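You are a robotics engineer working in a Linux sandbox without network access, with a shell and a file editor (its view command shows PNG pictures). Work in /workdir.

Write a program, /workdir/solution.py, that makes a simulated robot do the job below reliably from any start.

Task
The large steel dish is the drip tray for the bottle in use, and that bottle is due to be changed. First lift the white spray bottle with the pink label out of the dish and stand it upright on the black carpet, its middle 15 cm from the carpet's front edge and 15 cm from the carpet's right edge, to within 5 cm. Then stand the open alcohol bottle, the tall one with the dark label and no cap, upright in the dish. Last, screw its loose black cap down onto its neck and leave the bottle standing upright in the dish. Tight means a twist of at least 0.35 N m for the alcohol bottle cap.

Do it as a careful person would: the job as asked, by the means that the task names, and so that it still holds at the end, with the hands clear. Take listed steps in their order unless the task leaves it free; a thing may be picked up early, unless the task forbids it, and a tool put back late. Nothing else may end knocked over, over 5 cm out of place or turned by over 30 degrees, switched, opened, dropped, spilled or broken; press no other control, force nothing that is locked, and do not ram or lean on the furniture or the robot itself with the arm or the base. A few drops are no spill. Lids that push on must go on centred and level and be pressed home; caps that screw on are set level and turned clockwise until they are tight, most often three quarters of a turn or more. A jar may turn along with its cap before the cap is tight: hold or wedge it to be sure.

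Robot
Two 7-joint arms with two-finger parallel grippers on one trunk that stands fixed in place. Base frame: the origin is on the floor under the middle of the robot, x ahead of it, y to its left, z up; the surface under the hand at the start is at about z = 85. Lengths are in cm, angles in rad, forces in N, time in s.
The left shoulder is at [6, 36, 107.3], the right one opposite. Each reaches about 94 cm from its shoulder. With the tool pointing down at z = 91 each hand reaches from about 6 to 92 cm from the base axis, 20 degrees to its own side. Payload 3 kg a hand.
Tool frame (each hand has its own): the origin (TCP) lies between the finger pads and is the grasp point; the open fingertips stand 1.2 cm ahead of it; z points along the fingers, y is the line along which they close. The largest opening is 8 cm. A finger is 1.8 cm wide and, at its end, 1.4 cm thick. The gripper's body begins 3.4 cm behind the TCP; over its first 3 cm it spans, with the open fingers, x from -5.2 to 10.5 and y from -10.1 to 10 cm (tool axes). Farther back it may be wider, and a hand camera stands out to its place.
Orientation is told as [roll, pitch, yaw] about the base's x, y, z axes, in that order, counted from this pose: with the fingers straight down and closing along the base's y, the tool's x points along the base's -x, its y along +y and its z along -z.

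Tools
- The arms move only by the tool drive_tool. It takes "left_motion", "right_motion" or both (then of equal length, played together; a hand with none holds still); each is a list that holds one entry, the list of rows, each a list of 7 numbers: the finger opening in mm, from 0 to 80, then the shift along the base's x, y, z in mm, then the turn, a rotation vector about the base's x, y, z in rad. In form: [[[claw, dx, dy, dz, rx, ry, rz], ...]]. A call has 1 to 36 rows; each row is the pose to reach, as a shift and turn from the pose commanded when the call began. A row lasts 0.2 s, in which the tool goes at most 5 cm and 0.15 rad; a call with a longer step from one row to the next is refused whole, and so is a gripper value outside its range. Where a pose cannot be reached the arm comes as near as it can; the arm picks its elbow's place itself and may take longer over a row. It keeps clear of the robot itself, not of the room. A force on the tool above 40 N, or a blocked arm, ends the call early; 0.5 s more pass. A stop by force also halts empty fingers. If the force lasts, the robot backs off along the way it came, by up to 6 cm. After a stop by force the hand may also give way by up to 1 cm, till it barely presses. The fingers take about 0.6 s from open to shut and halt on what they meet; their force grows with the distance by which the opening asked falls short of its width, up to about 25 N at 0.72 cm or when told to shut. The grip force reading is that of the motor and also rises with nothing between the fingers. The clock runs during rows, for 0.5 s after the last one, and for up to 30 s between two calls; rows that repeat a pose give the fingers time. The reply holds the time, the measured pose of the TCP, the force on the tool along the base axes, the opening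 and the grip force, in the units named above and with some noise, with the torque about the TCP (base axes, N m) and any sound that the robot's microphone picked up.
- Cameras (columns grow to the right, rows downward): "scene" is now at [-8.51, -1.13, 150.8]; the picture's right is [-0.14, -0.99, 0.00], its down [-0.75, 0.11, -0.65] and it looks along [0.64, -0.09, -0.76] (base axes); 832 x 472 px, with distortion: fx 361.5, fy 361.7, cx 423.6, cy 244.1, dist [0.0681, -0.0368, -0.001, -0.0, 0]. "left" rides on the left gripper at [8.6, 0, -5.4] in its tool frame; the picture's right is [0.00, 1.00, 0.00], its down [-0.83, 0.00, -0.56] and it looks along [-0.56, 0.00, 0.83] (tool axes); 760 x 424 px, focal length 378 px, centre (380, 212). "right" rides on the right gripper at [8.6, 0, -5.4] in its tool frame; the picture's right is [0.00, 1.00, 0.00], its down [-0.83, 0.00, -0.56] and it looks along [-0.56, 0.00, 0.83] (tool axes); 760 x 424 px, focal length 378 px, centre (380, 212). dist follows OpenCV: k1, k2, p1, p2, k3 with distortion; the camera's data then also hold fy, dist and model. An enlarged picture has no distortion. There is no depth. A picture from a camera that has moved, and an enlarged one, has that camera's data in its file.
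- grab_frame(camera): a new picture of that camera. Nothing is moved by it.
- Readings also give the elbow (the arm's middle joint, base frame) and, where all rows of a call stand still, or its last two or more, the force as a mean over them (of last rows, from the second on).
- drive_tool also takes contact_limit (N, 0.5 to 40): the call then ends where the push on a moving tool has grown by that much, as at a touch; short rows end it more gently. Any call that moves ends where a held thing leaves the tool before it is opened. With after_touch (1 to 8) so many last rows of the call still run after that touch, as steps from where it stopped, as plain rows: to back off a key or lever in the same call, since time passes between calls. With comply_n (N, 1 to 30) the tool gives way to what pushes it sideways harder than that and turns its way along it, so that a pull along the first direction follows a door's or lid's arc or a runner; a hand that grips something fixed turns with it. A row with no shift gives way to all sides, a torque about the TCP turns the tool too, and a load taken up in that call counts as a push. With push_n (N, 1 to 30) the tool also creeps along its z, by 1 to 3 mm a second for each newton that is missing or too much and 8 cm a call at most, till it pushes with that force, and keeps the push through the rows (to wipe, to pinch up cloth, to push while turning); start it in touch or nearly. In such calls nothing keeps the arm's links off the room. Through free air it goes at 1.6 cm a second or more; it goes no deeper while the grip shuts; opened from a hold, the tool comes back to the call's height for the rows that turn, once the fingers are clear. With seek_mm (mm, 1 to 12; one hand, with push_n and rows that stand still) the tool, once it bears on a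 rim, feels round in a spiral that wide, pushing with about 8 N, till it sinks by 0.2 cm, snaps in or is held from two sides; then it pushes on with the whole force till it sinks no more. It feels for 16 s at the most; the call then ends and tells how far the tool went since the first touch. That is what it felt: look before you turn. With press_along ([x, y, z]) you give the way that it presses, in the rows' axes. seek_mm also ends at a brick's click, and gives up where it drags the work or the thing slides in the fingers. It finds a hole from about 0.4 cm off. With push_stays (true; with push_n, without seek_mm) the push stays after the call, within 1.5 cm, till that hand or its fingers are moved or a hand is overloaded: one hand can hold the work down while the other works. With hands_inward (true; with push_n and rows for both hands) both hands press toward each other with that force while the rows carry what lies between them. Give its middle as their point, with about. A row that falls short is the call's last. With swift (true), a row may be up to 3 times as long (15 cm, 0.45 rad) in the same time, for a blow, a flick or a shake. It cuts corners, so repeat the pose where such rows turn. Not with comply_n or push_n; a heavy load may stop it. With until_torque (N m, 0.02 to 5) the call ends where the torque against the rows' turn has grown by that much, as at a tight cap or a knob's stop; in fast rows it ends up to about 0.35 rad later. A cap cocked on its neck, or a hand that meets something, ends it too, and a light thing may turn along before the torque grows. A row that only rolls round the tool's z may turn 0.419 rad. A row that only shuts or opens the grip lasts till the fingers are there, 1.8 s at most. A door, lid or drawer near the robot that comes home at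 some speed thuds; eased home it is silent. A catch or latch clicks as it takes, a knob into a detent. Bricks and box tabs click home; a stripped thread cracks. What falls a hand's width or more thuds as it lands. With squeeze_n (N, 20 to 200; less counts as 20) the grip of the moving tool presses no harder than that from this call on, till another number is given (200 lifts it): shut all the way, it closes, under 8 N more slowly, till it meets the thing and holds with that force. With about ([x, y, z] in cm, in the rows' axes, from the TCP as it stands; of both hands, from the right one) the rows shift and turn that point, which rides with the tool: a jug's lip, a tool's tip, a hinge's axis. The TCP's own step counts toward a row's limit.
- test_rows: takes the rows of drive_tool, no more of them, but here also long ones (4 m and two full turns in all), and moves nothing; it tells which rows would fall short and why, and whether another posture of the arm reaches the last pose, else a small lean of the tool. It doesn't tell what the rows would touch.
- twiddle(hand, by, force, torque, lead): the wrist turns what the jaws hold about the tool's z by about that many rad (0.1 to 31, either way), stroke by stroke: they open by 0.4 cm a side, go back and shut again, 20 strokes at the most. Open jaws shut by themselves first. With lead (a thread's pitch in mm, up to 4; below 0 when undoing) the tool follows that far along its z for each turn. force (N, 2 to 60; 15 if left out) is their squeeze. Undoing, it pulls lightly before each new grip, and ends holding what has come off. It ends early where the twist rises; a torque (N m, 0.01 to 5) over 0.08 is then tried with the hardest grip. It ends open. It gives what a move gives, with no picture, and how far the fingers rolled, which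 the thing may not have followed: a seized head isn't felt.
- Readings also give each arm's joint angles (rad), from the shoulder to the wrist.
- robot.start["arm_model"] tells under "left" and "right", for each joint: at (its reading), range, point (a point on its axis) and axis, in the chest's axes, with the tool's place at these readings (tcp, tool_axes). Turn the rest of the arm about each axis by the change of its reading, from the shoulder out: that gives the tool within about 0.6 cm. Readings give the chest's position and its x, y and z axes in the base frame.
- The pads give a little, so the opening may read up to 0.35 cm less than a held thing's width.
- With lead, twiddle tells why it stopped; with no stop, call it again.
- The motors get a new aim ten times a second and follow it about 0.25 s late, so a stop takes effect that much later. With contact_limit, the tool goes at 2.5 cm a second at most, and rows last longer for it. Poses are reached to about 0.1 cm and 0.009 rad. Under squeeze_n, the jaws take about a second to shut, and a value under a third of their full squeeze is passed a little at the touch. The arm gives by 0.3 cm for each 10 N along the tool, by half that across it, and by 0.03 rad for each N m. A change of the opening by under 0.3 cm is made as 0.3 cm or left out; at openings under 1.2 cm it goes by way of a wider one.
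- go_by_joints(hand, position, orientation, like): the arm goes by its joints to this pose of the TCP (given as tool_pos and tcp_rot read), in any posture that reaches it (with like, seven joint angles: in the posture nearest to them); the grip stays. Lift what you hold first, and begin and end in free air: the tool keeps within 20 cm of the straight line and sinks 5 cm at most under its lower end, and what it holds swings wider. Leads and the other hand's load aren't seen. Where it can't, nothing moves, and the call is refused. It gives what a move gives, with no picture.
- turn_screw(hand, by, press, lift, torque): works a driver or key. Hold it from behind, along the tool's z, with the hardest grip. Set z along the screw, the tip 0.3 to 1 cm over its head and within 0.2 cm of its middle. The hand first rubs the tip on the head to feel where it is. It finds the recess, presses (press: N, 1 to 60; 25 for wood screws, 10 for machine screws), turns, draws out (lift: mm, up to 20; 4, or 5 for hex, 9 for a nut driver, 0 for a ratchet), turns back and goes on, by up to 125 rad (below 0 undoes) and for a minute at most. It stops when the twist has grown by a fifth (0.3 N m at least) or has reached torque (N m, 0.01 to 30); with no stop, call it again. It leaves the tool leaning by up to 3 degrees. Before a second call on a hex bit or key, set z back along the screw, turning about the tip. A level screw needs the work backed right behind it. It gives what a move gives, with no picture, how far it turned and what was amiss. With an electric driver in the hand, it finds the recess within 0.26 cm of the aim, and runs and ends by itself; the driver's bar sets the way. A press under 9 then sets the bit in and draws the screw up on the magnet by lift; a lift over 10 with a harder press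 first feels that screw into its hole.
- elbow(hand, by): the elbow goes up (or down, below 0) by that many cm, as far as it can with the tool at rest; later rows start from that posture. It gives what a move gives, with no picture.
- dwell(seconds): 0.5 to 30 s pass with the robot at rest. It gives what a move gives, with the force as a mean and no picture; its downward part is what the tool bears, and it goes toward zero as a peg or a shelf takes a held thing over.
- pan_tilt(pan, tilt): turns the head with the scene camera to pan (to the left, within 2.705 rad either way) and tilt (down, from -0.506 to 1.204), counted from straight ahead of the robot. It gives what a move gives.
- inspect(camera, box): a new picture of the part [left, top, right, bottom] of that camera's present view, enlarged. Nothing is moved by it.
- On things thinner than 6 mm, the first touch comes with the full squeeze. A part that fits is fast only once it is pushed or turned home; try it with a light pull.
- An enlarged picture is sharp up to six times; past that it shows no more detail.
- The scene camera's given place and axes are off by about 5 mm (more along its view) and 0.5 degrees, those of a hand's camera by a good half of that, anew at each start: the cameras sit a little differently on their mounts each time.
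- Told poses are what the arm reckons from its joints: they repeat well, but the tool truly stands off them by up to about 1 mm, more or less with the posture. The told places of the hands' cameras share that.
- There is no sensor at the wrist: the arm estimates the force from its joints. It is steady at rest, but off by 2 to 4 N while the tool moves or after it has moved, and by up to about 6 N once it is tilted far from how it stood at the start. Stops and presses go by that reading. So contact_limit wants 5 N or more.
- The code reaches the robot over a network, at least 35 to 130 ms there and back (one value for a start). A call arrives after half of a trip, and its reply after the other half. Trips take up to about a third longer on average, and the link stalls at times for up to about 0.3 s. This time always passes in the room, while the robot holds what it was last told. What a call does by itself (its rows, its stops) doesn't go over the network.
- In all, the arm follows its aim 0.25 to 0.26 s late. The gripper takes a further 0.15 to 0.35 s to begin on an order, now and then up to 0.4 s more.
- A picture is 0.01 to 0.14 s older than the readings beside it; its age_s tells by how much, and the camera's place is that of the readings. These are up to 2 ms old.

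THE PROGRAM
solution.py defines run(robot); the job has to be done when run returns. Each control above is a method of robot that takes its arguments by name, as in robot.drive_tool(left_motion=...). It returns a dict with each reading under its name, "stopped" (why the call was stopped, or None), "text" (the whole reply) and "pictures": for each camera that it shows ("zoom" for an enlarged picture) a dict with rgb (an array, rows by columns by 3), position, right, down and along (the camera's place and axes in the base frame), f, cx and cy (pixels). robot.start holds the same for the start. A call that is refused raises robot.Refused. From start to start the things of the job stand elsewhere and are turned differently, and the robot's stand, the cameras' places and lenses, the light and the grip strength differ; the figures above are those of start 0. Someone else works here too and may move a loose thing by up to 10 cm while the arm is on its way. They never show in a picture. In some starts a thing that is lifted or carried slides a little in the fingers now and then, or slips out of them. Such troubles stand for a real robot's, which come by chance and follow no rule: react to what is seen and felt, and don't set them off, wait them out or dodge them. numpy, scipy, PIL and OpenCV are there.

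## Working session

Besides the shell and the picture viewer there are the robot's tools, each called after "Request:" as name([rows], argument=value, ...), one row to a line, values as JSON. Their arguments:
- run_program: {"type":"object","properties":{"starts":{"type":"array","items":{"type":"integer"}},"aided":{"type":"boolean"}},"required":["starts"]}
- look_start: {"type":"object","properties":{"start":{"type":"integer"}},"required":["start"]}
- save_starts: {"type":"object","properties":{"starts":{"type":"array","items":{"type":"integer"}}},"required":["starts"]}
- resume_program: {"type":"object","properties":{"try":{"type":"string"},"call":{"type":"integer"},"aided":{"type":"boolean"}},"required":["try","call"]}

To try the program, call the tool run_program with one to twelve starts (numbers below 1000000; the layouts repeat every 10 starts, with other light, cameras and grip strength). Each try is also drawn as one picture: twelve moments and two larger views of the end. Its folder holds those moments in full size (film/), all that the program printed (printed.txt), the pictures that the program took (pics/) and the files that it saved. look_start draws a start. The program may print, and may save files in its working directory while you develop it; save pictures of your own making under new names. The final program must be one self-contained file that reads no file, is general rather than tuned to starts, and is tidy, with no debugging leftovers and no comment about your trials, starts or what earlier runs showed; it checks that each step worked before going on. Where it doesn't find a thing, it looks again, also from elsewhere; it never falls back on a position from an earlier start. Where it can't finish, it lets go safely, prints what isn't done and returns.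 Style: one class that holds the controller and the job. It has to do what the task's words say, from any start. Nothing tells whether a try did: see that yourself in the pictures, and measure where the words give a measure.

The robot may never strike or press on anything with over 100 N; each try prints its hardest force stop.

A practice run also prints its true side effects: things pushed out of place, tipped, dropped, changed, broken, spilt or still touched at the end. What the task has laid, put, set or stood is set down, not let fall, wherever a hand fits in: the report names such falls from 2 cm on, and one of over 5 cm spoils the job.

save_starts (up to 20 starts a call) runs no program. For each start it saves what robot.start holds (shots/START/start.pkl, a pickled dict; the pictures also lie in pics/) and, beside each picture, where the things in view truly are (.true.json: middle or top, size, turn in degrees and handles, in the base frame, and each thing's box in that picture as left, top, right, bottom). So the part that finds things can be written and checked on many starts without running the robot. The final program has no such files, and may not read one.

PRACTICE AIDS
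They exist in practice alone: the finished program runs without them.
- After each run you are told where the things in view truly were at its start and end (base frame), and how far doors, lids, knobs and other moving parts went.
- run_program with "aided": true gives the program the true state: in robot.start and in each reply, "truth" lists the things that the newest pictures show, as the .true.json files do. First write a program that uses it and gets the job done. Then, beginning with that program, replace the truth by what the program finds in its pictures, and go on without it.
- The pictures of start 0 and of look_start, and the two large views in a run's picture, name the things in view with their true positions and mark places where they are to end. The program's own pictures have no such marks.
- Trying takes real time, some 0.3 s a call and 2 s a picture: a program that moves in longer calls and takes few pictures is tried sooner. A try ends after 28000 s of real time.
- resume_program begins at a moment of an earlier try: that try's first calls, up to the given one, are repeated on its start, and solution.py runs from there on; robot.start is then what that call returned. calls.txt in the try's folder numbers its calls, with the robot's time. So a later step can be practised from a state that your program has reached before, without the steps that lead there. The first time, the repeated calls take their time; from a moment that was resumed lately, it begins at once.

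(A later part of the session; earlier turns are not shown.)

Request:
run_program(starts=[0,1,2,3,4,5,6,7], aided=true)

```text
start 0: the program ran to its end; ended at 574 s after 316 calls; force stops 0; side effects: none; picture: runs/031_start0/film.png
truly, at the start (base frame, cm): glue activator bottle middle [35.2, -20.0, 95.6], turned -90.0 degrees; black bench carpet top [64.0, 5.0, 85.6], turned -90.0 degrees; alcohol bottle middle [33.6, 2.9, 94.2], turned 76.0 degrees; parts dish top [35.2, -20.0, 86.4], turned -90.0 degrees; activator spray button middle [35.2, -20.0, 105.9], slid to -0.0 (shut 0.0, open 0.4); alcohol bottle cap middle [35.0, 15.0, 85.8], turned -90.0 degrees
truly, at the end (base frame, cm): glue activator bottle middle [62.5, -1.4, 94.8], turned -118.0 degrees; black bench carpet top [64.0, 5.0, 85.6], turned -90.0 degrees; alcohol bottle middle [35.3, -19.9, 95.6], turned 113.0 degrees; parts dish top [35.2, -20.0, 86.4], turned -90.0 degrees; alcohol bottle cap middle [35.3, -19.9, 104.3], turned 96.0 degrees; steel parts dish middle [35.2, -20.0, 87.1], turned -90.0 degrees; activator spray button middle [62.5, -1.4, 105.1], slid to -0.0 (shut 0.0, open 0.4); cored solder wire middle [77.6, -34.9, 85.1], turned -87.0 degrees; soldering iron middle [83.5, -37.8, 88.9], turned -90.0 degrees
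truly, parts that move: activator spray button slides from 0 (shut) to 4 (open) mm: -0 at the start, -0 to -0 on the way, -0 at the end; multimeter dial turns from 0 (shut) to 180 (open) degrees: 0 at the start, 0 to 0 on the way, 0 at the end
Done.

start 1: the program ran to its end; ended at 766 s after 447 calls; force stops 0; side effects: none; picture: runs/031_start1/film.png
truly, at the start (base frame, cm): glue activator bottle middle [35.2, -25.0, 95.6], turned -90.0 degrees; black bench carpet top [64.0, 0.0, 85.6], turned -90.0 degrees; alcohol bottle middle [35.1, -12.8, 94.2], turned 58.0 degrees; parts dish top [35.2, -25.0, 86.4], turned -90.0 degrees; activator spray button middle [35.2, -25.0, 105.9], slid to -0.0 (shut 0.0, open 0.4); steel parts dish middle [35.2, -25.0, 87.1], turned -90.0 degrees; alcohol bottle cap middle [35.0, 10.0, 85.8], turned -90.0 degrees
truly, at the end (base frame, cm): glue activator bottle middle [62.8, -6.3, 94.8], turned -116.0 degrees; black bench carpet top [64.0, 0.0, 85.6], turned -90.0 degrees; alcohol bottle middle [35.3, -24.9, 95.6], turned 21.0 degrees; parts dish top [35.2, -25.0, 86.4], turned -90.0 degrees; alcohol bottle cap middle [35.3, -24.9, 104.3], turned -7.0 degrees; activator spray button middle [62.8, -6.3, 105.1], slid to -0.0 (shut 0.0, open 0.4); steel parts dish middle [35.2, -25.0, 87.1], turned -90.0 degrees; cored solder wire middle [77.7, -39.9, 85.1], turned -87.0 degrees; soldering iron middle [83.5, -42.8, 88.9], turned -90.0 degrees
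truly, parts that move: activator spray button slides from 0 (shut) to 4 (open) mm: -0 at the start, -0 to -0 on the way, -0 at the end; multimeter dial turns from 0 (shut) to 180 (open) degrees: 0 at the start, 0 to 0 on the way, 0 at the end
Done.

start 2: the program ran to its end; ended at 287 s after 168 calls; force stops 0; side effects: none; picture: runs/031_start2/film.png
truly, at the start (base frame, cm): glue activator bottle middle [40.2, -20.0, 95.6], turned -90.0 degrees; black bench carpet top [69.0, 5.0, 85.6], turned -90.0 degrees; alcohol bottle middle [41.8, -1.4, 94.2], turned -106.0 degrees; parts dish top [40.2, -20.0, 86.4], turned -90.0 degrees; activator spray button middle [40.2, -20.0, 105.9], slid to -0.0 (shut 0.0, open 0.4); alcohol bottle cap middle [40.0, 15.0, 85.8], turned -90.0 degrees
truly, at the end (base frame, cm): glue activator bottle middle [67.5, -1.5, 94.8], turned -118.0 degrees; black bench carpet top [69.0, 5.0, 85.6], turned -90.0 degrees; alcohol bottle middle [40.2, -20.1, 95.6], turned -62.0 degrees; parts dish top [40.2, -20.0, 86.4], turned -90.0 degrees; alcohol bottle cap middle [40.2, -20.1, 104.3], turned 0.0 degrees; steel parts dish middle [40.2, -20.0, 87.1], turned -90.0 degrees; activator spray button middle [67.5, -1.5, 105.1], slid to -0.0 (shut 0.0, open 0.4)
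truly, parts that move: activator spray button slides from 0 (shut) to 4 (open) mm: -0 at the start, -0 to -0 on the way, -0 at the end; multimeter dial turns from 0 (shut) to 180 (open) degrees: 0 at the start, 0 to 0 on the way, 0 at the end
Done.

start 3: the program ran to its end; ended at 303 s after 175 calls; force stops 0; side effects: none; picture: runs/031_start3/film.png
truly, at the start (base frame, cm): glue activator bottle middle [35.2, -20.0, 95.6], turned -90.0 degrees; black bench carpet top [64.0, 5.0, 85.6], turned -90.0 degrees; alcohol bottle middle [34.2, 1.3, 94.2], turned -150.0 degrees; parts dish top [35.2, -20.0, 86.4], turned -90.0 degrees; activator spray button middle [35.2, -20.0, 105.9], slid to -0.0 (shut 0.0, open 0.4); steel parts dish middle [35.2, -20.0, 87.1], turned -90.0 degrees
truly, at the end (base frame, cm): glue activator bottle middle [62.6, -2.0, 94.8], turned -118.0 degrees; black bench carpet top [64.0, 5.0, 85.6], turned -90.0 degrees; alcohol bottle middle [34.7, -20.1, 95.6], turned -158.0 degrees; parts dish top [35.2, -20.0, 86.4], turned -90.0 degrees; alcohol bottle cap middle [34.7, -20.1, 104.3], turned -3.0 degrees; steel parts dish middle [35.2, -20.0, 87.1], turned -90.0 degrees; activator spray button middle [62.6, -2.0, 105.1], slid to -0.0 (shut 0.0, open 0.4); cored solder wire middle [77.6, -34.9, 85.1], turned -87.0 degrees; soldering iron middle [83.5, -37.8, 88.9], turned -90.0 degrees
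truly, parts that move: activator spray button slides from 0 (shut) to 4 (open) mm: -0 at the start, -0 to -0 on the way, -0 at the end; multimeter dial turns from 0 (shut) to 180 (open) degrees: 0 at the start, 0 to 0 on the way, 0 at the end
Done.

start 4: the program ran to its end; ended at 292 s after 177 calls; force stops 0; side effects: none; picture: runs/031_start4/film.png
truly, at the start (base frame, cm): glue activator bottle middle [40.2, -20.0, 95.6], turned -90.0 degrees; black bench carpet top [69.0, 5.0, 85.6], turned -90.0 degrees; alcohol bottle middle [42.3, 9.0, 94.2], turned 73.0 degrees; parts dish top [40.2, -20.0, 86.4], turned -90.0 degrees; activator spray button middle [40.2, -20.0, 105.9], slid to -0.0 (shut 0.0, open 0.4); steel parts dish middle [40.2, -20.0, 87.1], turned -90.0 degrees; cored solder wire middle [82.7, -34.9, 85.1], turned -87.0 degrees; grey jack lead middle [83.5, 45.5, 89.4]; alcohol bottle cap middle [40.0, 15.0, 85.8], turned -90.0 degrees; single coil pickup middle [86.5, -9.6, 86.3], turned -82.0 degrees; amplifier fuse middle [84.0, -4.0, 85.9], turned -20.0 degrees
truly, at the end (base frame, cm): glue activator bottle middle [67.5, -1.7, 94.8], turned -118.0 degrees; black bench carpet top [69.0, 5.0, 85.6], turned -90.0 degrees; alcohol bottle middle [40.2, -20.1, 95.6], turned 116.0 degrees; parts dish top [40.2, -20.0, 86.4], turned -90.0 degrees; alcohol bottle cap middle [40.2, -20.1, 104.3], turned 6.0 degrees; steel parts dish middle [40.2, -20.0, 87.1], turned -90.0 degrees; activator spray button middle [67.5, -1.7, 105.1], slid to -0.0 (shut 0.0, open 0.4)
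truly, parts that move: activator spray button slides from 0 (shut) to 4 (open) mm: -0 at the start, -0 to -0 on the way, -0 at the end; multimeter dial turns from 0 (shut) to 180 (open) degrees: 0 at the start, 0 to 0 on the way, 0 at the end
Done.

start 5: the program ran to its end; ended at 582 s after 337 calls; force stops 0; side effects: none; picture: runs/031_start5/film.png
truly, at the start (base frame, cm): glue activator bottle middle [45.2, -20.0, 95.6], turned -90.0 degrees; black bench carpet top [74.0, 5.0, 85.6], turned -90.0 degrees; alcohol bottle middle [45.8, -7.5, 94.2], turned 170.0 degrees; parts dish top [45.2, -20.0, 86.4], turned -90.0 degrees; activator spray button middle [45.2, -20.0, 105.9], slid to -0.0 (shut 0.0, open 0.4); alcohol bottle cap middle [45.0, 15.0, 85.8], turned -90.0 degrees; steel parts dish middle [45.2, -20.0, 87.1], turned -90.0 degrees
truly, at the end (base frame, cm): glue activator bottle middle [73.1, -1.6, 94.8], turned -118.0 degrees; black bench carpet top [74.0, 5.0, 85.6], turned -90.0 degrees; alcohol bottle middle [44.9, -19.8, 95.6], turned -159.0 degrees; parts dish top [45.2, -20.0, 86.4], turned -90.0 degrees; alcohol bottle cap middle [44.9, -19.8, 104.3], turned -118.0 degrees; steel parts dish middle [45.2, -20.0, 87.1], turned -90.0 degrees; activator spray button middle [73.1, -1.6, 105.1], slid to -0.0 (shut 0.0, open 0.4)
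truly, parts that move: activator spray button slides from 0 (shut) to 4 (open) mm: -0 at the start, -0 to -0 on the way, -0 at the end; multimeter dial turns from 0 (shut) to 180 (open) degrees: 0 at the start, 0 to 0 on the way, 0 at the end
Done.

start 6: the program ran to its end; ended at 614 s after 329 calls; force stops 0; side effects: none; picture: runs/031_start6/film.png
truly, at the start (base frame, cm): glue activator bottle middle [40.2, -25.0, 95.6], turned -90.0 degrees; black bench carpet top [69.0, 0.0, 85.6], turned -90.0 degrees; alcohol bottle middle [39.6, -4.7, 94.2], turned 60.0 degrees; parts dish top [40.2, -25.0, 86.4], turned -90.0 degrees; activator spray button middle [40.2, -25.0, 105.9], slid to -0.0 (shut 0.0, open 0.4); steel parts dish middle [40.2, -25.0, 87.1], turned -90.0 degrees; alcohol bottle cap middle [40.0, 10.0, 85.8], turned -90.0 degrees
truly, at the end (base frame, cm): glue activator bottle middle [67.4, -6.4, 94.8], turned -118.0 degrees; black bench carpet top [69.0, 0.0, 85.6], turned -90.0 degrees; alcohol bottle middle [40.1, -24.7, 95.6], turned 22.0 degrees; parts dish top [40.2, -25.0, 86.4], turned -90.0 degrees; alcohol bottle cap middle [40.1, -24.7, 104.3], turned 62.0 degrees; steel parts dish middle [40.2, -25.0, 87.1], turned -90.0 degrees; activator spray button middle [67.4, -6.4, 105.1], slid to -0.0 (shut 0.0, open 0.4)
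truly, parts that move: activator spray button slides from 0 (shut) to 4 (open) mm: -0 at the start, -0 to -0 on the way, -0 at the end; multimeter dial turns from 0 (shut) to 180 (open) degrees: 0 at the start, 0 to 0 on the way, 0 at the end
Done.

start 7: the program ran to its end; ended at 481 s after 259 calls; force stops 0; side effects: none; picture: runs/031_start7/film.png
truly, at the start (base frame, cm): glue activator bottle middle [40.2, -20.0, 95.6], turned -90.0 degrees; black bench carpet top [69.0, 5.0, 85.6], turned -90.0 degrees; alcohol bottle middle [40.1, 8.9, 94.2], turned -16.0 degrees; parts dish top [40.2, -20.0, 86.4], turned -90.0 degrees; activator spray button middle [40.2, -20.0, 105.9], slid to -0.0 (shut 0.0, open 0.4); steel parts dish middle [40.2, -20.0, 87.1], turned -90.0 degrees; alcohol bottle cap middle [40.0, 15.0, 85.8], turned -90.0 degrees
truly, at the end (base frame, cm): glue activator bottle middle [67.8, -1.5, 94.8], turned -118.0 degrees; black bench carpet top [69.0, 5.0, 85.6], turned -90.0 degrees; alcohol bottle middle [40.0, -20.2, 95.6], turned 23.0 degrees; parts dish top [40.2, -20.0, 86.4], turned -90.0 degrees; alcohol bottle cap middle [40.0, -20.2, 104.3], turned -90.0 degrees; steel parts dish middle [40.2, -20.0, 87.1], turned -90.0 degrees; activator spray button middle [67.8, -1.5, 105.1], slid to -0.0 (shut 0.0, open 0.4)
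truly, parts that move: activator spray button slides from 0 (shut) to 4 (open) mm: -0 at the start, -0 to -0 on the way, -0 at the end; multimeter dial turns from 0 (shut) to 180 (open) degrees: 0 at the start, 0 to 0 on the way, 0 at the end
Done.
```

```bash
cd /workdir; for d in runs/031_*; do echo -n "$d: "; grep -v -E "grasp|CHANGE (cap|spray)" $d/events.txt | tr '\n' '|' | sed 's/  */ /g' | cut -c1-520; echo; done; grep -h -A3 "\[ cap_fell_on" runs/031_*/diag.txt | grep "fit cap" | cut -c1-110;  grep -h -A5 "\[ cap_fell_on" runs/031_*/diag.txt | grep "fit neck" | cut -c1-110
```

```text
runs/031_start0: 12 mode ('near', 0, 13, 113, 0)|120 take_cap True|124 heard: thud|128 dropped [ 0.12 13.17 0.8 ] 0|135 put_cap_down left |198 take_cap True|209 put_cap_down left |251 fetch_cap |274 take_cap True|296 twist 0.57|316 calls t=572.5|

runs/031_start1: 12 mode ('in', 0, 4.8, 113, 0)|72 CHANGE alcohol bottle right [-2. 0.1 0.1] tilt 1 z 88.7|120 take_cap True|124 heard: thud|128 dropped [-1.5 3.95 3.2 ] 126|135 put_cap_down left |252 take_cap False|268 heard: thud|268 stopped in row 24 (right hand): the held thing left the tool; the commanded pose is now the measured one|275 put_cap_down right |276 turn_cap_over |289 CHANGE alcohol bottle right [-0.9 -0. 0. ] tilt 0 z 86.2|322 fetch_cap |345 take_cap False|377 put_cap_down right |378 turn_cap_over |405 take_cap Tr

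runs/031_start2: 12 mode ('neck', 0.0)|120 take_cap True|135 cap_fell_on True|148 twist 0.59|168 calls t=285.8|

runs/031_start3: 12 mode ('neck', 2.5)|124 take_cap True|139 cap_fell_on True|154 twist 0.53|175 calls t=301.6|

runs/031_start4: 12 mode ('neck', 6)|124 take_cap True|139 cap_fell_on True|156 twist 0.59|177 calls t=290.8|

runs/031_start5: 12 mode ('in', -2, 4.3, 113, 3)|85 CHANGE alcohol bottle right [-0. -0.1 -0.5] tilt 0 z 86.4|88 CHANGE alcohol bottle right [ 0. -0.4 -0.1] tilt 0 z 86.4|89 CHANGE alcohol bottle right [ 0. -1.1 -0.1] tilt 0 z 86.4|91 CHANGE alcohol bottle right [-0. 1.4 0.3] tilt 0 z 86.4|126 take_cap True|130 heard: thud|134 dropped [-1.73 3.16 2.2 ] 0|141 put_cap_down left |191 CHANGE alcohol bottle right [-0. 0.5 0. ] tilt 1 z 85.0|192 CHANGE alcohol bottle right [-0. 1.2 -0.1] tilt 0 z 85.0|194 CHANGE alcohol bottle right [ 0.

runs/031_start6: 12 mode ('near', 3, 10.5, 113, 3)|120 take_cap True|124 heard: thud|128 dropped [ 3.56 11.33 0.8 ] 180|135 put_cap_down left |199 take_cap False|222 put_cap_down right |223 turn_cap_over |264 fetch_cap |287 take_cap True|309 twist 0.55|329 calls t=612.6|

runs/031_start7: 12 mode ('far', 0, 26, 113, 5)|128 take_cap True|132 heard: thud|136 dropped [-8.96 25.87 0.8 ] 180|143 put_cap_down left |156 take_cap False|188 put_cap_down right |189 turn_cap_over |216 take_cap True|239 twist 0.60|259 calls t=480.2|

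133    fit cap [ 40.3  -20.14 103.59] yaw 0 lean 0.0 score 0.83 err [ 0.1  -0.04 -0.16] cpu 0.1
137    fit cap [ 34.79 -20.1  103.6 ] yaw 0 lean 0.0 score 0.82 err [-0.01 -0.   -0.15] cpu 0.1
137    fit cap [ 40.27 -20.17 103.57] yaw 0 lean 0.0 score 0.82 err [ 0.17 -0.07 -0.18] cpu 0.1
134    fit neck [ 39.75 -19.93 104.8 ] yaw 22 lean 0.0 score 0.15 err [-0.45  0.17  0.  ] cpu 0.1
138    fit neck [ 35.5  -19.27 104.8 ] yaw 21 lean 0.0 score 0.16 err [0.7  0.83 0.  ] cpu 0.1
138    fit neck [ 39.72 -19.92 104.8 ] yaw 27 lean 0.0 score 0.14 err [-0.38  0.18  0.  ] cpu 0.1
```

```bash
cd /workdir; wc -l dev/main.py; sed -n 1,330p dev/main.py
```

```text
956 dev/main.py
"""Changes the bottle in the drip tray: spray bottle onto the carpet, alcohol bottle into the dish, cap screwed on.

Things are found by their colours and then measured by laying their outlines on the edges in a picture. The right
hand carries the bottles low and in short, watched steps, and holds the alcohol bottle while the left screws its cap.
"""
import itertools

import cv2
import numpy as np
from scipy.spatial.transform import Rotation

UP = np.array([0.0, 0.0, 1.0])
SPRAY, ALCOHOL = 'spray bottle', 'alcohol bottle'

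# Heights in the base frame, cm.
TABLE, CARPET, DISH_FLOOR, DISH_RIM = 85.0, 85.6, 86.4, 89.2
ABOVE_ALL = 115.0
# The right hand takes bottles from the side: heights above the foot, and distances from which it looks first.
CARRY_GRIP, HOLD_GRIP, HIGHEST_GRIP = 10.4, 9.0, 13.0
FAR, NEAR = 11.0, 6.0
# The jaws' opening on the square bottle and on the cap; degrees that the bottle stands askew for each cm more.
ALCOHOL_WIDTH, CAP_WIDTH, SKEW_PER_CM = 4.56, 3.25, 48.0
# The left hand takes the cap from above: heights of the TCP over the cap's foot, and over a top that it looks at.
CAP_GRIP, LOOK_DOWN = 1.45, 8.2
CAP_HEIGHT, NECK_HEIGHT = 1.7, 18.4
# Twists in N m: what the cap is turned with, and the least that counts as tight.
CAP_TORQUE, PROOF_TORQUE = 0.55, 0.43
# Spare places, from the dish: where the cap is set down to be taken anew, and where the alcohol bottle can wait.
CAP_SPOT, ASIDE = np.array([0.0, 24.0, 0.0]), np.array([2.0, -24.0, 0.0])
# The room that the left hand needs between the cap and a bottle, and where it hands the cap to the right.
CAP_ROOM, HANDOVER = 17.0, (45, 0, 122)
# Places (x, y, z) and headings of the left hand: where it waits, and from where it helps to search.
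LEFT_REST = ((48, 30, 125), 180)
LEFT_LOOKOUTS = [((40, 32, 125), 90), ((32, 28, 122), 140)]
# The level right hand seen from above, as circles: (ahead of the TCP, to the side, radius).
HAND_PLAN = np.array([(0, 0, 3), (-1, 4.5, 1.8), (-1, -4.5, 1.8), (-6, 7.5, 3), (-6, 3, 3), (-6, -3, 3), (-6, -7.5, 3),
                      (-13, 0, 6), (-20, 0, 6.5), (-27, 0, 7.5)])

# Shapes in cm from the middle of a thing's foot. A ring is (height, half width, corner radius).
# "sides" are runs of rings that make the silhouette, "near" rings show on the camera's side, "whole" rings all round.
SHAPES = {
    SPRAY: dict(
        sides=[[(0.5, 2.82, 2.82), (14.8, 2.82, 2.82), (15.5, 2.55, 2.55), (16.87, 1.33, 1.33), (18.47, 1.33, 1.33)],
               [(19.0, 0.75, 0.75), (20.2, 0.75, 0.75)]],
        near=[(0.4, 2.8, 2.8), (14.82, 2.82, 2.82), (16.87, 1.33, 1.33), (19.0, 0.75, 0.75)],
        whole=[(18.47, 1.33, 1.33)]),
    ALCOHOL: dict(
        sides=[[(0.3, 2.28, 1.0), (14.4, 2.28, 1.0), (15.5, 1.95, 0.85), (16.9, 1.0, 0.42), (18.4, 1.0, 0.42)]],
        near=[(6.85, 2.28, 1.0), (7.1, 2.28, 1.0), (14.5, 2.28, 1.0)],
        whole=[(18.4, 1.02, 0.42)]),
    'capped bottle': dict(
        sides=[[(0.3, 2.28, 1.0), (14.4, 2.28, 1.0), (15.5, 1.95, 0.85)], [(17.0, 1.65, 1.65), (18.6, 1.65, 1.65)]],
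        near=[(6.85, 2.28, 1.0), (7.1, 2.28, 1.0), (14.5, 2.28, 1.0), (17.0, 1.65, 1.65)],
        whole=[(18.7, 1.62, 1.62)]),
    'neck': dict(whole=[(0.0, 1.04, 0.4), (0.0, 0.92, 0.32)]),
    'cap': dict(sides=[[(0.0, 1.65, 1.65), (1.6, 1.65, 1.65)]], near=[(0.0, 1.65, 1.65)], whole=[(1.7, 1.62, 1.62)]),
    'dish': dict(whole=[(4.2, 7.45, 7.45), (4.2, 7.2, 7.2)]),
    'fingers': dict(lines=[((0.88, 4.25, 1.0), (0.88, 5.35, 1.02)), ((0.88, 4.97, -0.4), (0.88, 4.94, 0.95)),
                           ((0.88, 5.47, -0.4), (0.88, 5.44, 0.95)), ((0.88, 4.2, -0.52), (0.88, 4.8, -0.52)),
                           ((0.88, 4.95, -0.72), (0.88, 5.46, -1.51)), ((0.88, 5.7, -0.68), (0.88, 6.2, -1.45)),
                           ((0.75, 4.84, -0.55), (-0.4, 4.82, -0.55))]),
}
# How far a shape's match must stand out to count as seen.
SEEN = {SPRAY: 0.38, ALCOHOL: 0.43, 'neck': 0.45, 'cap': 0.55, 'dish': 0.33, 'fingers': 0.5, 'carpet': 0.7,
        'held': 0.3}
# Colour bands of a thing: (colour, radius, lowest and highest level, shift toward the camera).
COLOURS = {
    SPRAY: [('pink', 0.8, 9.5, 13.5, 2.6), ('pale', 0.5, 16.0, 18.0, 1.0), ('pale', 1.0, 4.0, 6.5, 2.6)],
    ALCOHOL: [('dark', 1.0, 8.5, 13.0, 2.3), ('pale', 0.5, 15.5, 18.0, 1.0), ('pale', 1.0, 2.0, 5.0, 2.3),
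              ('wood', 5.0, 0.0, 2.0, 0.0)],
    'cap': [('grey', 1.2, 0.6, 1.6, 0.0), ('wood', 2.8, 0.5, 1.0, 0.0), ('wood', 4.0, 0.5, 1.0, 0.0)],
    'dish': [('pale', 6.2, 2.5, 3.5, 0.0), ('pale', 4.5, 3.0, 4.0, 0.0), ('wood', 9.2, 1.5, 2.5, 0.0)],
}


class BottleChange:
    """Controller and job. Lengths are in cm; headings are in degrees, counted from the base's x axis."""

    def __init__(self, robot):
        self.robot = robot
        self.state = dict(robot.start)
        self.opening = dict(left=80.0, right=80.0)
        self.holding = dict(left=None, right=None)
        self.camera_error = dict(left=np.zeros(3), right=np.zeros(3), scene=np.zeros(3))
        self.scene_aligned = False
        self.overview = None
        self.place, self.axes = {}, {}
        self.in_hand = {}
        self.done = set()

    # ---------------------------------------------------------------- geometry

    @staticmethod
    def turn(axis, degrees):
        return Rotation.from_rotvec(np.radians(degrees) * np.asarray(axis)).as_matrix()

    @staticmethod
    def toward(heading):
        return np.array([np.cos(np.radians(heading)), np.sin(np.radians(heading)), 0.0])

    @staticmethod
    def heading_of(vector):
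        return np.degrees(np.arctan2(vector[1], vector[0]))

    def apart(self, name, place):
        """The distance over the bench from a thing to a place."""
        return np.linalg.norm((self.place[name] - place)[:2])

    @staticmethod
    def project(view, points):
        ray = np.asarray(points, float) - view['position']
        depth = np.maximum(ray @ view['along'], 0.1)
        x, y = ray @ view['right'] / depth, ray @ view['down'] / depth
        if 'dist' in view:
            square = np.minimum(x * x + y * y, 2.0)
            gain = 1 + view['dist'][0] * square + view['dist'][1] * square ** 2
            x, y = x * gain, y * gain
        return np.stack([view['cx'] + view['f'] * x, view['cy'] + view.get('fy', view['f']) * y], -1)

    @staticmethod
    def ring(height, half, corner, count=72):
        """Points and outward normals round a square with rounded corners (a circle if corner equals half)."""
        angle = (np.arange(count) + 0.5) * 2 * np.pi / count
        ray = np.c_[np.cos(angle), np.sin(angle)]
        edge = ray * half * 1.2
        for _ in range(4):
            point = ray * np.linalg.norm(edge, axis=1, keepdims=True)
            inner = np.clip(point, corner - half, half - corner)
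            normal = (point - inner) / np.linalg.norm(point - inner, axis=1, keepdims=True)
            edge = inner + corner * normal
        return np.c_[edge, np.full(count, height)], np.c_[normal, np.zeros(count)]

    def outline(self, name, eye):
        """Points and directions of the edges that a thing shows to an eye, all in the thing's own frame."""
        shape, points, tangents = SHAPES['capped bottle' if name == ALCOHOL and 'cap' in self.done else name], [], []
        for line in shape.get('lines', []):
            for a, b in (np.array(line), np.array(line) * [1, -1, 1]):
                points.append(np.linspace(a, b, 12))
                tangents.append(np.tile(b - a, (12, 1)))
        for ring in shape.get('near', []) + shape.get('whole', []):
            point, normal = self.ring(*ring)
            sight = (eye - point)[:, :2]
            seen = (ring in shape['whole']) | ((normal[:, :2] * sight).sum(1) > 0.15 * np.linalg.norm(sight, axis=1))
            points.append(point[seen])
            tangents.append(np.cross(UP, normal[seen]))
        for side in shape.get('sides', []):
            for low, high in zip(side, side[1:]):
                (a, normal), (b, _) = self.ring(*low, 360), self.ring(*high, 360)
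                facing = (np.cross(np.cross(UP, normal), b - a) * (eye - a)).sum(1) > 0
                steps = np.linspace(0, 1, int(3 * (high[0] - low[0])) + 4)[1:-1, None]
                for i in np.flatnonzero(facing != np.roll(facing, 1)):
                    points.append(a[i] + steps * (b[i] - a[i]))
                    tangents.append(np.tile(b[i] - a[i], (len(steps), 1)))
        return np.vstack(points), np.vstack(tangents)

    # ---------------------------------------------------------------- reading pictures

    @staticmethod
    def edge_distances(view):
        """For each of 16 directions, every pixel's distance to the nearest edge that runs that way."""
        if 'edges' not in view:
            image = cv2.GaussianBlur(np.sqrt(view['rgb'].astype(np.float32) + 4), (0, 0), 1.2)
            gx, gy = cv2.Sobel(image, -1, 1, 0), cv2.Sobel(image, -1, 0, 1)
            xx, yy, xy = (gx * gx).sum(2), (gy * gy).sum(2), (gx * gy).sum(2)
            angle = 0.5 * np.arctan2(2 * xy, xx - yy)
            size = 100 * np.sqrt(0.5 * (xx + yy + np.hypot(2 * xy, xx - yy)))
            low = max(90.0, 1.8 * float(np.median(size)))
            thin = cv2.Canny(np.int16(size * np.cos(angle)), np.int16(size * np.sin(angle)), low, 1.6 * low,
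                             L2gradient=True) > 0
            runs = [thin & (np.abs(np.sin(angle - k * np.pi / 16)) < 0.25) for k in range(16)]
            view['edges'] = np.minimum([cv2.distanceTransform(np.uint8(~run), cv2.DIST_L2, 5) for run in runs], 1e3)
        return view['edges']

    def match(self, view, name, place, axes, shifts, slack):
        """The share of a thing's outline that lies on edges of the picture, for each shift of its place."""
        points, tangents = self.outline(name, axes.T @ (view['position'] - place))
        points, tangents = place + points @ axes.T, tangents @ axes.T
        run = self.project(view, points + 0.01 * tangents) - self.project(view, points)
        way = np.round((np.arctan2(run[:, 1], run[:, 0]) / np.pi + 0.5) * 16).astype(int) % 16
        edges = self.edge_distances(view)
        column, row = np.moveaxis(self.project(view, points + shifts[:, None]), -1, 0)
        inside = (column > 1) & (column < edges.shape[2] - 1) & (row > 1) & (row < edges.shape[1] - 1)
        gap = edges[way, np.where(inside, row, 0).astype(int), np.where(inside, column, 0).astype(int)]
        return (inside / (1 + (gap / slack) ** 2)).sum(1) / np.maximum(inside.sum(1), 0.6 * len(points))

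    def fit(self, view, name, place, axes, reach, lines=np.eye(3)[:2], turns=(0,), about=UP, pivot=0.0):
        """Shifts a shape along some lines and turns it about a point on its axis until it lies best on the edges.

        Returns its place, its axes and how far the match stands out from that of the places round it (0 to 1)."""
        def grid(span, step):
            counts = np.round(np.broadcast_to(span, len(lines)) / step).astype(int)
            return step * np.array(list(itertools.product(*[range(-n, n + 1) for n in counts]))) @ lines

        def posed(angle):
            turned = self.turn(about, angle) @ axes
            return place + pivot * (axes[:, 2] - turned[:, 2]), turned

        pixel = np.linalg.norm(place - view['position']) / view['f']
        step, pitch = max(2.5 * pixel, np.max(reach) / 25), np.ptp(turns) / max(len(turns) - 1, 1)
        shifts = coarse = grid(reach, step)
        for _ in range(5):
            slack = max(1.5, 0.6 * step / pixel)
            scores = np.array([self.match(view, name, *posed(angle), shifts, slack) for angle in turns])
            best_turn, best_shift = np.unravel_index(scores.argmax(), scores.shape)
            angle, shift = turns[best_turn], shifts[best_shift]
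            step, pitch = step / 2, pitch / 2
            turns, shifts = np.unique(angle + pitch * np.arange(-2, 3)), shift + grid(3 * step, step)
        place, axes = posed(angle)
        chance = np.median(self.match(view, name, place, axes, coarse[::5], slack))
        return place + shift, axes, (scores.max() - chance) / (1 - chance)

    @staticmethod
    def colour_masks(view):
        """Sorts the pixels by colour, with the bench's wood as the white balance."""
        rgb = cv2.GaussianBlur(view['rgb'].astype(np.float32), (0, 0), 0.8) + 3
        warm = rgb[(rgb[..., 0] > 1.45 * rgb[..., 2]) & (rgb[..., 1] > 0.65 * rgb[..., 0])]
        if len(warm) > 1000:
            rgb *= [200, 160, 110] / np.median(warm[warm[:, 1] >= np.median(warm[:, 1])], axis=0)
        red, green, blue = np.moveaxis(rgb, -1, 0)
        grey = red < 1.5 * blue
        return dict(pink=(red > 1.9 * green) & (blue > 0.95 * green), dark=(green < 45) & (red < 60), grey=grey,
                    pale=grey & (green > 52), black=grey & (green < 85), wood=~grey & (green > 45))

    def share(self, view, mask, points):
        """The share of each set of points that falls on a mask."""
        column, row = np.moveaxis(self.project(view, points).astype(int), -1, 0)
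        inside = (column >= 0) & (column < mask.shape[1]) & (row >= 0) & (row < mask.shape[0])
        return (inside & mask[row * inside, column * inside]).mean(-1)

    def candidates(self, view, name):
        """The places on the bench where a thing's colours show, best first."""
        feet = np.stack(np.meshgrid(np.arange(18, 80, 0.5), np.arange(-58, 45, 0.5), [TABLE], indexing='ij'), -1)
        if name != 'dish':
            feet[..., 2] = self.ground(feet)
        sight = (view['position'] - feet) * [1, 1, 0]
        sight /= np.linalg.norm(sight, axis=-1, keepdims=True) + 1e-6
        masks, score = self.colour_masks(view), 1.0
        for colour, radius, low, high, shift in COLOURS[name]:
            band = np.vstack([self.ring(height, radius, radius, 12)[0] for height in np.linspace(low, high, 3)])
            score *= 0.1 + self.share(view, masks[colour], feet + shift * sight + band)
        score = cv2.GaussianBlur(score, (0, 0), 1.0)
        peaks = (score == cv2.dilate(score, np.ones((11, 11)))) & (score > 0.2)
        return feet[peaks][np.argsort(-score[peaks]), 0]

    def carpet_corner(self, view):
        """The carpet's front right corner, its axes along the two edges, and how well those edges show."""
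        corners = np.stack(np.meshgrid(np.arange(30, 80, 0.6), np.arange(-45, 20, 0.6), [CARPET], indexing='ij'), -1)
        masks, run, found = self.colour_masks(view), np.arange(2.0, 40.0, 1.5)[:, None], []
        for angle in range(-12, 13, 3):
            axes, score = self.turn(UP, angle), 0.0
            for colour, inset in (('black', 1.0), ('wood', -1.0)):
                edges = np.r_[run * [1, 0, 0] + [0, inset, 0], run * [0, 1, 0] + [inset, 0, 0]]
                score += self.share(view, masks[colour], corners + edges @ axes.T) / 2
            score = cv2.GaussianBlur(score, (0, 0), 1.0)
            found.append((corners.reshape(-1, 3)[score.argmax()], axes, score.max()))
        return max(found, key=lambda entry: entry[2])

    def ground(self, places):
        """The height of what lies under some places: the dish's floor, the carpet or the bare bench."""
        places = np.asarray(places)
        height = np.full(places.shape[:-1], TABLE)
        if 'carpet' in self.place:
            height[(((places - self.place['carpet']) @ self.axes['carpet'])[..., :2] > 0).all(-1)] = CARPET
        if 'dish' in self.place:
            height[np.linalg.norm((places - self.place['dish'])[..., :2], axis=-1) < 6] = DISH_FLOOR
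        return height

    # ---------------------------------------------------------------- moving

    def call(self, control, **arguments):
        reply = getattr(self.robot, control)(**arguments)
        self.state.update(reply)
        return reply

    def aim(self, heading, pitch):
        """Tool axes. At pitch 0 the fingers point down, the camera toward the heading; at 90 they point that way."""
        return self.turn(UP, heading - 180) @ self.turn([0, 1, 0], pitch) @ np.diag([-1.0, 1.0, -1.0])

    def pose(self, hand):
        turned = Rotation.from_euler('xyz', self.state[hand + '_tcp_rot']).as_matrix()
        return np.array(self.state[hand + '_tool_pos']), turned @ self.aim(180, 0)

    def is_at(self, hand, place, axes):
        tcp, tool = self.pose(hand)
        return np.linalg.norm(tcp - place) < 0.5 and Rotation.from_matrix(axes @ tool.T).magnitude() < 0.04

    def gap(self, hand):
        return self.state[hand + '_finger_gap']

    def drive(self, hand, shares, shift=(0, 0, 0), twist=(0, 0, 0), **limits):
        """Plays one row for each share of a shift and twist; tells why the call stopped early, if it did."""
        step = np.r_[10 * np.asarray(shift, float), twist]
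        rows = [[self.opening[hand]] + (share * step).tolist() for share in shares]
        return self.call('drive_tool', **{hand + '_motion': [rows]}, **limits)['stopped']

    def move(self, hand, place, axes=None, **limits):
        """Eases the tool to a pose and tells whether it got there."""
        start, start_axes = self.pose(hand)
        axes = start_axes if axes is None else axes
        twist = Rotation.from_matrix(axes @ start_axes.T).as_rotvec()
        count = int(np.clip(np.ceil(max(np.linalg.norm(place - start) / 2, np.linalg.norm(twist) / 0.08)), 2, 36))
        time = np.arange(1, count + 1) / count
        self.drive(hand, time * time * (3 - 2 * time), place - start, twist, **limits)
        return self.is_at(hand, place, axes)

    def creep(self, hand, place, axes=None):
        """Moves slowly among the things and stops at a touch; tells whether the tool got there."""
        return self.move(hand, place, axes, contact_limit=9)

    def touch_down(self, hand, depth, step):
        """Lowers the tool in fine steps and tells whether it met something."""
        count = min(36, int(np.ceil(depth / step)))
        return bool(self.drive(hand, np.arange(1, count + 1), -step * UP, contact_limit=6))

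    def jaws(self, hand, opening):
        self.opening[hand] = float(opening)
        self.drive(hand, np.zeros(4))

    def release(self, hand, opening):
        """Opens the jaws by degrees, so that the pads come off without a jolt."""
        for step in 10 * self.gap(hand) + np.array([1, 4, 7, 11]):
            self.jaws(hand, min(step, opening))
        self.jaws(hand, opening)

    def fly(self, hand, place, axes):
        """Rises above everything on the bench, then goes to a pose up there."""
        start, tool = self.pose(hand)
        if start[2] < ABOVE_ALL - 3:
            self.move(hand, np.r_[start[:2], ABOVE_ALL])
        if hand == 'left' and sum(-110 < self.heading_of(frame[:, 0]) < 20 for frame in (tool, axes)) == 1:
```

```bash
cd /workdir; sed -n 330,660p dev/main.py
```

```text
        if hand == 'left' and sum(-110 < self.heading_of(frame[:, 0]) < 20 for frame in (tool, axes)) == 1:
            # The shortest turn would run the wrist into its stop.
            self.move(hand, self.pose(hand)[0], self.aim(60, 0))
        return self.is_at(hand, place, axes) or self.move(hand, place, axes) or self.move(hand, place, axes)

    def rest_left(self):
        self.fly('left', LEFT_REST[0], self.aim(LEFT_REST[1], 0))

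    def rest_right(self):
        self.fly('right', (50, -38, ABOVE_ALL + 3), self.aim(125, 90))

    # ---------------------------------------------------------------- looking

    def look(self, camera, around=None, width=220):
        """A picture with its camera's place put right; with "around", an enlarged part of the scene."""
        if around is None:
            view = dict(self.call('grab_frame', camera=camera)['pictures'][camera])
        else:
            half = np.array([0.5, 0.285]) * width
            middle = np.clip(self.project(self.overview, around), half, self.overview['rgb'].shape[1::-1] - half)
            box = np.r_[middle - half, middle + half].tolist()
            view = dict(self.call('inspect', camera=camera, box=box)['pictures']['zoom'])
        error = self.camera_error[camera]
        view['position'] = view['position'] - (error if camera == 'scene' else self.pose(camera)[1] @ error)
        if camera == 'scene' and around is None:
            self.overview = view
        return view

    def align_hand_camera(self, hand):
        """Learns how the camera sits on its mount from where it sees the open fingers, if faint then more than once."""
        errors = []
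        for _ in range(5):
            tcp, tool = self.pose(hand)
            seen, _, score = self.fit(self.look(hand), 'fingers', tcp, tool, 1.1, lines=tool.T)
            errors.append(tool.T @ (seen - tcp))
            if score > SEEN['fingers']:
                errors = errors[-1:]
                break
            self.move(hand, tcp, self.turn(UP, -12) @ tool)
        self.camera_error[hand] += np.median(errors, axis=0)

    def align_scene_camera(self, name):
        """Learns the scene camera's error from a bottle that the right hand has just measured."""
        known = self.place[name]
        if not self.scene_aligned and self.track(name, reach=4):
            error = self.place[name] - known
            self.camera_error['scene'] += error
            self.place = {thing: place - error for thing, place in self.place.items()}
            self.scene_aligned = True

    def track(self, name, camera='scene', guess=None, reach=2.5, margin=0.0):
        """Measures a standing thing near where it is thought to be; tells whether it is there."""
        guess = np.r_[(self.place[name] if guess is None else guess)[:2], TABLE]
        if name != 'dish':
            guess[2] = self.ground(guess)
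        middle = guess + UP * (10 if name in (SPRAY, ALCOHOL) else 2)
        view = self.look(camera, middle if camera == 'scene' else None, 140 if name == 'cap' else 220)
        turns = np.arange(0, 90, 7.5) if name == ALCOHOL else (0,)
        place, axes, score = self.fit(view, name, guess, np.eye(3), reach, turns=turns)
        if score < SEEN[name] + margin or np.abs(place - guess).max() > reach:
            return False
        self.place[name], self.axes[name] = place, axes
        return True

    def viewpoints(self):
        """Goes through ever more ways of looking at the bench and names the camera to use for each."""
        yield 'scene'
        if not self.holding['right']:
            self.rest_right()
        if not self.holding['left']:
            self.rest_left()
        yield 'scene'
        if not self.holding['left']:
            for place, heading in LEFT_LOOKOUTS:
                self.fly('left', place, self.aim(heading, 0))
                yield 'left'
            self.rest_left()
        yield 'scene'

    def search(self, name):
        """Looks for a thing at its last place, or else anywhere on the bench; tells whether it was found."""
        if name in self.place and self.track(name):
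            return True
        for camera in self.viewpoints():
            view = self.look(camera)
            if name == 'carpet':
                corner, axes, score = self.carpet_corner(view)
                found = score > SEEN[name]
                if found:
                    self.place[name], self.axes[name] = corner, axes
            else:
                guesses = list(self.candidates(view, name)[:4])
                if name == 'cap':
                    guesses += list(self.place['dish'] + self.ring(0, 3.5, 3.5, 4)[0])
                found = any(self.track(name, camera, guess, 3.0, 0.1 * (name == 'dish')) for guess in guesses)
            if found:
                if camera == 'left':
                    self.rest_left()
                return True
        return False

    def find(self, name):
        if not self.search(name):
            raise RuntimeError(f'the {name} is not to be seen standing on the bench')

    def stays(self, *names):
        """Looks at things again and tells whether they all still stand where they were."""
        before = [self.place[name] for name in names]
        for name in names:
            self.find(name)
        return all(np.linalg.norm(self.place[name] - place) < 1.8 for name, place in zip(names, before))

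    # ---------------------------------------------------------------- the bottles

    def goal(self, name):
        if name == SPRAY:
            return self.place['carpet'] + self.axes['carpet'] @ [15, 15, 0]
        return np.r_[self.place['dish'][:2], DISH_FLOOR]

    def skew(self, name, heading):
        """How far a bottle's flat faces are turned from a heading."""
        return (self.heading_of(self.axes[name][:, 0]) - heading + 45) % 90 - 45 if name == ALCOHOL else 0.0

    def crowding(self, name, poses):
        """A cost for the level hand coming close to the other bottle at some poses (x, y, heading)."""
        poses = np.asarray(poses)
        other = self.place[ALCOHOL if name == SPRAY else SPRAY]
        turned = np.exp(1j * np.radians(poses[:, 2:])) * (HAND_PLAN[:, 0] + 1j * HAND_PLAN[:, 1])
        centres = poses[:, :1] + 1j * poses[:, 1:2] + turned
        room = (np.abs(centres - complex(*other[:2])) - HAND_PLAN[:, 2] - 3).min(1)
        return 20 * np.mean(np.maximum(3.5 - room, 0) ** 2)

    def best_heading(self, name, place, wanted, square=True, failed=(), most=138):
        """The heading in which the level hand best comes to a place and leaves it."""
        def cost(heading):
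            poses = [np.r_[(place - back * self.toward(heading))[:2], heading] for back in np.linspace(0, FAR, 5)]
            return (((heading - wanted) / 12) ** 2 + square * abs(self.skew(name, heading))
                    + self.crowding(name, poses) + 100 * any(abs(heading - other) < 10 for other in failed))
        return min(range(92, most + 1), key=cost)

    def route(self, name, goal):
        """Short steps (x, y, heading) that take the held bottle to a goal and keep off the other bottle."""
        heading = self.heading_of(self.pose('right')[1][:, 2])
        wanted = 92 if name == SPRAY else np.clip(112 - self.skew(name, heading), 94, 135)
        start = np.r_[self.place[name][:2], heading]
        end = np.r_[goal[:2], self.best_heading(name, goal, wanted, square=False)]
        low, high = np.minimum(start, end), np.maximum(start, end)
        spans = (np.arange(low[0] - 6, high[0] + 7, 3), np.arange(low[1] - 9, high[1] + 1, 3),
                 np.linspace(low[2], high[2], 3))
        bends = [(start + end) / 2] + [np.array(bend) for bend in itertools.product(*spans)]

        def cost(bend):
            length = np.linalg.norm((bend - start)[:2]) + np.linalg.norm((end - bend)[:2])
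            return length + self.crowding(name, np.r_[np.linspace(start, bend, 12), np.linspace(bend, end, 12)])

        bend = min(bends, key=cost)
        steps = []
        for a, b in ((start, bend), (bend, end)):
            steps += list(np.linspace(a, b, int(np.linalg.norm((b - a) * [1, 1, 0.2]) / 4.2) + 2)[1:])
        return steps

    def close_in(self, name, height, tool):
        """Brings the open right hand round a bottle, by way of a stop where it sees the bottle straight ahead."""
        for _ in range(4):
            if not self.track(name, 'right', reach=4):
                break
            grip = self.place[name] + height * UP
            if self.is_at('right', grip - NEAR * tool[:, 2], tool):
                self.align_scene_camera(name)
                return self.creep('right', grip, tool)
            if not self.creep('right', grip - NEAR * tool[:, 2], tool):
                break
        return False

    def grasp(self, name, height, most=138):
        """Takes a bottle from the side, in a heading up to "most", looking at it again at each stage of the way."""
        failed = []
        for _ in range(8):
            heading = self.best_heading(name, self.place[name], 120, failed=failed, most=most)
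            tool = self.aim(heading, 90)
            outside = self.place[name] + (height + 1) * UP - FAR * tool[:, 2]
            if np.linalg.norm(self.pose('right')[0] - outside) > 5:
                above = np.r_[outside[:2], ABOVE_ALL]
                if not self.fly('right', above, tool):
                    failed.append(heading)
                    continue
                if not (self.stays(SPRAY, ALCOHOL) and self.fly('right', above, tool)):
                    continue
            if self.creep('right', outside, tool) and self.close_in(name, height, tool):
                self.jaws('right', 0)
                if 4.1 < self.gap('right') < 6.0:
                    self.take_hold('right', name)
                    self.align_scene_camera(name)
                    return
                self.release('right', 80)
            self.creep('right', np.r_[outside[:2], self.pose('right')[0][2]])
            if self.stays(name):
                failed.append(heading)
        raise RuntimeError(f'the {name} could not be grasped')

    def take_hold(self, hand, name):
        """Notes that a hand has a thing, which the pads have pushed to the middle between them."""
        tcp, tool = self.pose(hand)
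        self.holding[hand] = name
        self.place[name] = self.place[name] - tool[:, 1] * (tool[:, 1] @ (self.place[name] - tcp))
        self.note_hold(hand)

    def note_hold(self, hand):
        """Remembers how the held thing sits in the tool's frame."""
        (tcp, tool), name = self.pose(hand), self.holding[hand]
        self.in_hand[hand] = tool.T @ (self.place[name] - tcp), tool.T @ self.axes[name]

    def follow_hold(self, hand):
        """Moves the held thing's place along with the tool."""
        (tcp, tool), (offset, axes), name = self.pose(hand), self.in_hand[hand], self.holding[hand]
        self.place[name], self.axes[name] = tcp + tool @ offset, tool @ axes

    def watch_bottle(self, name):
        """Measures how the bottle sits in the fingers, as it may have slid; tells whether it was seen there."""
        self.follow_hold('right')
        tcp, tool = self.pose('right')
        if name == ALCOHOL:
            skew = self.skew(name, self.heading_of(tool[:, 2]))
            most = SKEW_PER_CM * max(self.gap('right') - ALCOHOL_WIDTH, 0)
            self.axes[name] = self.turn(UP, np.clip(skew, -most, most) - skew) @ self.axes[name]
        foot = self.place[name] - 2.5 * UP
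        place, axes, score = self.fit(self.look('scene', foot + 11 * UP), name, foot, self.axes[name], (4.0, 1.6),
                                      np.array([UP, tool[:, 2]]), np.arange(-21, 22, 3), tool[:, 1], tcp[2] - foot[2])
        if score > SEEN['held']:
            self.place[name], self.axes[name] = place, axes
        self.note_hold('right')
        return score > SEEN['held']

    def lost_bottle(self):
        return self.gap('right') < 1.2

    def lean(self, name):
        return np.degrees(np.arccos(min(self.axes[name][2, 2], 1.0)))

    def sits_badly(self, name):
        return self.pose('right')[0][2] - self.place[name][2] > HIGHEST_GRIP or self.lean(name) > 6

    def free_to_stand(self, place):
        """Whether a bottle would stand flat there, clear of the dish's rim and the carpet's edge."""
        levels = self.ground(place + self.ring(0, 3.2, 3.2, 12)[0])
        return self.apart('dish', place) < 2 or (self.apart('dish', place) > 11.5 and np.ptp(levels) == 0)

    def place_held(self, name, foot, tool):
        """Brings the held bottle's foot to a place, with the tool turned as given."""
        return self.creep('right', foot - tool @ self.in_hand['right'][0], tool)

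    def carry(self, name, goal):
        """Carries the held bottle over a goal, or only to a free spot if it needs a new grip; tells which."""
        steps = self.route(name, goal)
        for _ in range(3 * len(steps) + 5):
            if self.lost_bottle():
                return False
            spare = 1.5 if self.watch_bottle(name) else 4.5
            foot, tool = self.place[name], self.pose('right')[1]
            if not steps or (self.sits_badly(name) and self.free_to_stand(foot)):
                return not steps
            by_dish = min(self.apart('dish', foot), self.apart('dish', steps[0])) < 11.5
            height = spare + (DISH_RIM if by_dish else CARPET)
            if foot[2] < height - 0.6:
                self.place_held(name, np.r_[foot[:2], height], tool)
            elif self.place_held(name, np.r_[steps[0][:2], height], self.aim(steps[0][2], 90)):
                steps.pop(0)
        return False

    def set_down(self, name):
        """Lowers the held bottle until it stands."""
        foot, tool = self.place[name], self.pose('right')[1]
        if self.lean(name) > 4 and not self.lost_bottle():
            about = np.cross(self.axes[name][:, 2], UP)
            upright = self.turn(about / np.linalg.norm(about), min(self.lean(name), 12))
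            self.place_held(name, np.r_[foot[:2], max(foot[2], self.ground(foot) + 1.5)], upright @ tool)
            self.follow_hold('right')
        touches = 0
        for _ in range(4):
            if self.lost_bottle():
                return
            touched = self.touch_down('right', max(self.place[name][2] - self.ground(foot), 0) + 1.5, 0.2)
            touches = touches + 1 if touched else 0
            self.watch_bottle(name)
            if touches > 1 or (touched and self.place[name][2] < self.ground(foot) + 1.2):
                return
        raise RuntimeError(f'the {name} does not come to stand')

    def let_go(self):
        """Opens the right hand by degrees, sees that no finger takes the bottle along, and draws back."""
        name, (tcp, tool) = self.holding['right'], self.pose('right')
        for nudge in (4, -4, 0):
            self.release('right', 80)
            caught = name == ALCOHOL and self.track(name) and abs((self.place[name] - tcp) @ tool[:, 1]) > 0.8
            if not (caught and nudge):
                break
            self.jaws('right', 0)
            self.creep('right', tcp, self.turn(UP, nudge) @ tool)
        self.holding['right'] = None
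        heading = self.heading_of(tool[:, 2])
        self.creep('right', tcp - FAR * self.toward(heading) + UP, self.aim(heading, 90))

    def stand(self, name, tolerance, aside=False):
        """Brings a bottle to its goal, or aside of it, and sees it standing there."""
        def goal():
            return self.goal(name) + aside * ASIDE

        self.done.discard(name)
        self.find(name)
        for _ in range(8):
            self.find('dish')
            if self.apart(name, goal()) < tolerance:
                if not aside:
                    self.done.add(name)
                return
            self.grasp(name, CARRY_GRIP)
            if name == SPRAY:
                self.find(ALCOHOL)
            home = self.place[name]
            if self.carry(name, goal()) and name == ALCOHOL and not aside:
                if not self.track('dish'):
                    self.carry(name, home)
                elif self.apart(name, goal()) > 0.6:
                    self.carry(name, goal())
            self.set_down(name)
            self.let_go()
            if not self.track(name, 'right'):
                self.find(name)
        raise RuntimeError(f'the {name} does not stay at its place')

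    # ---------------------------------------------------------------- the cap
```

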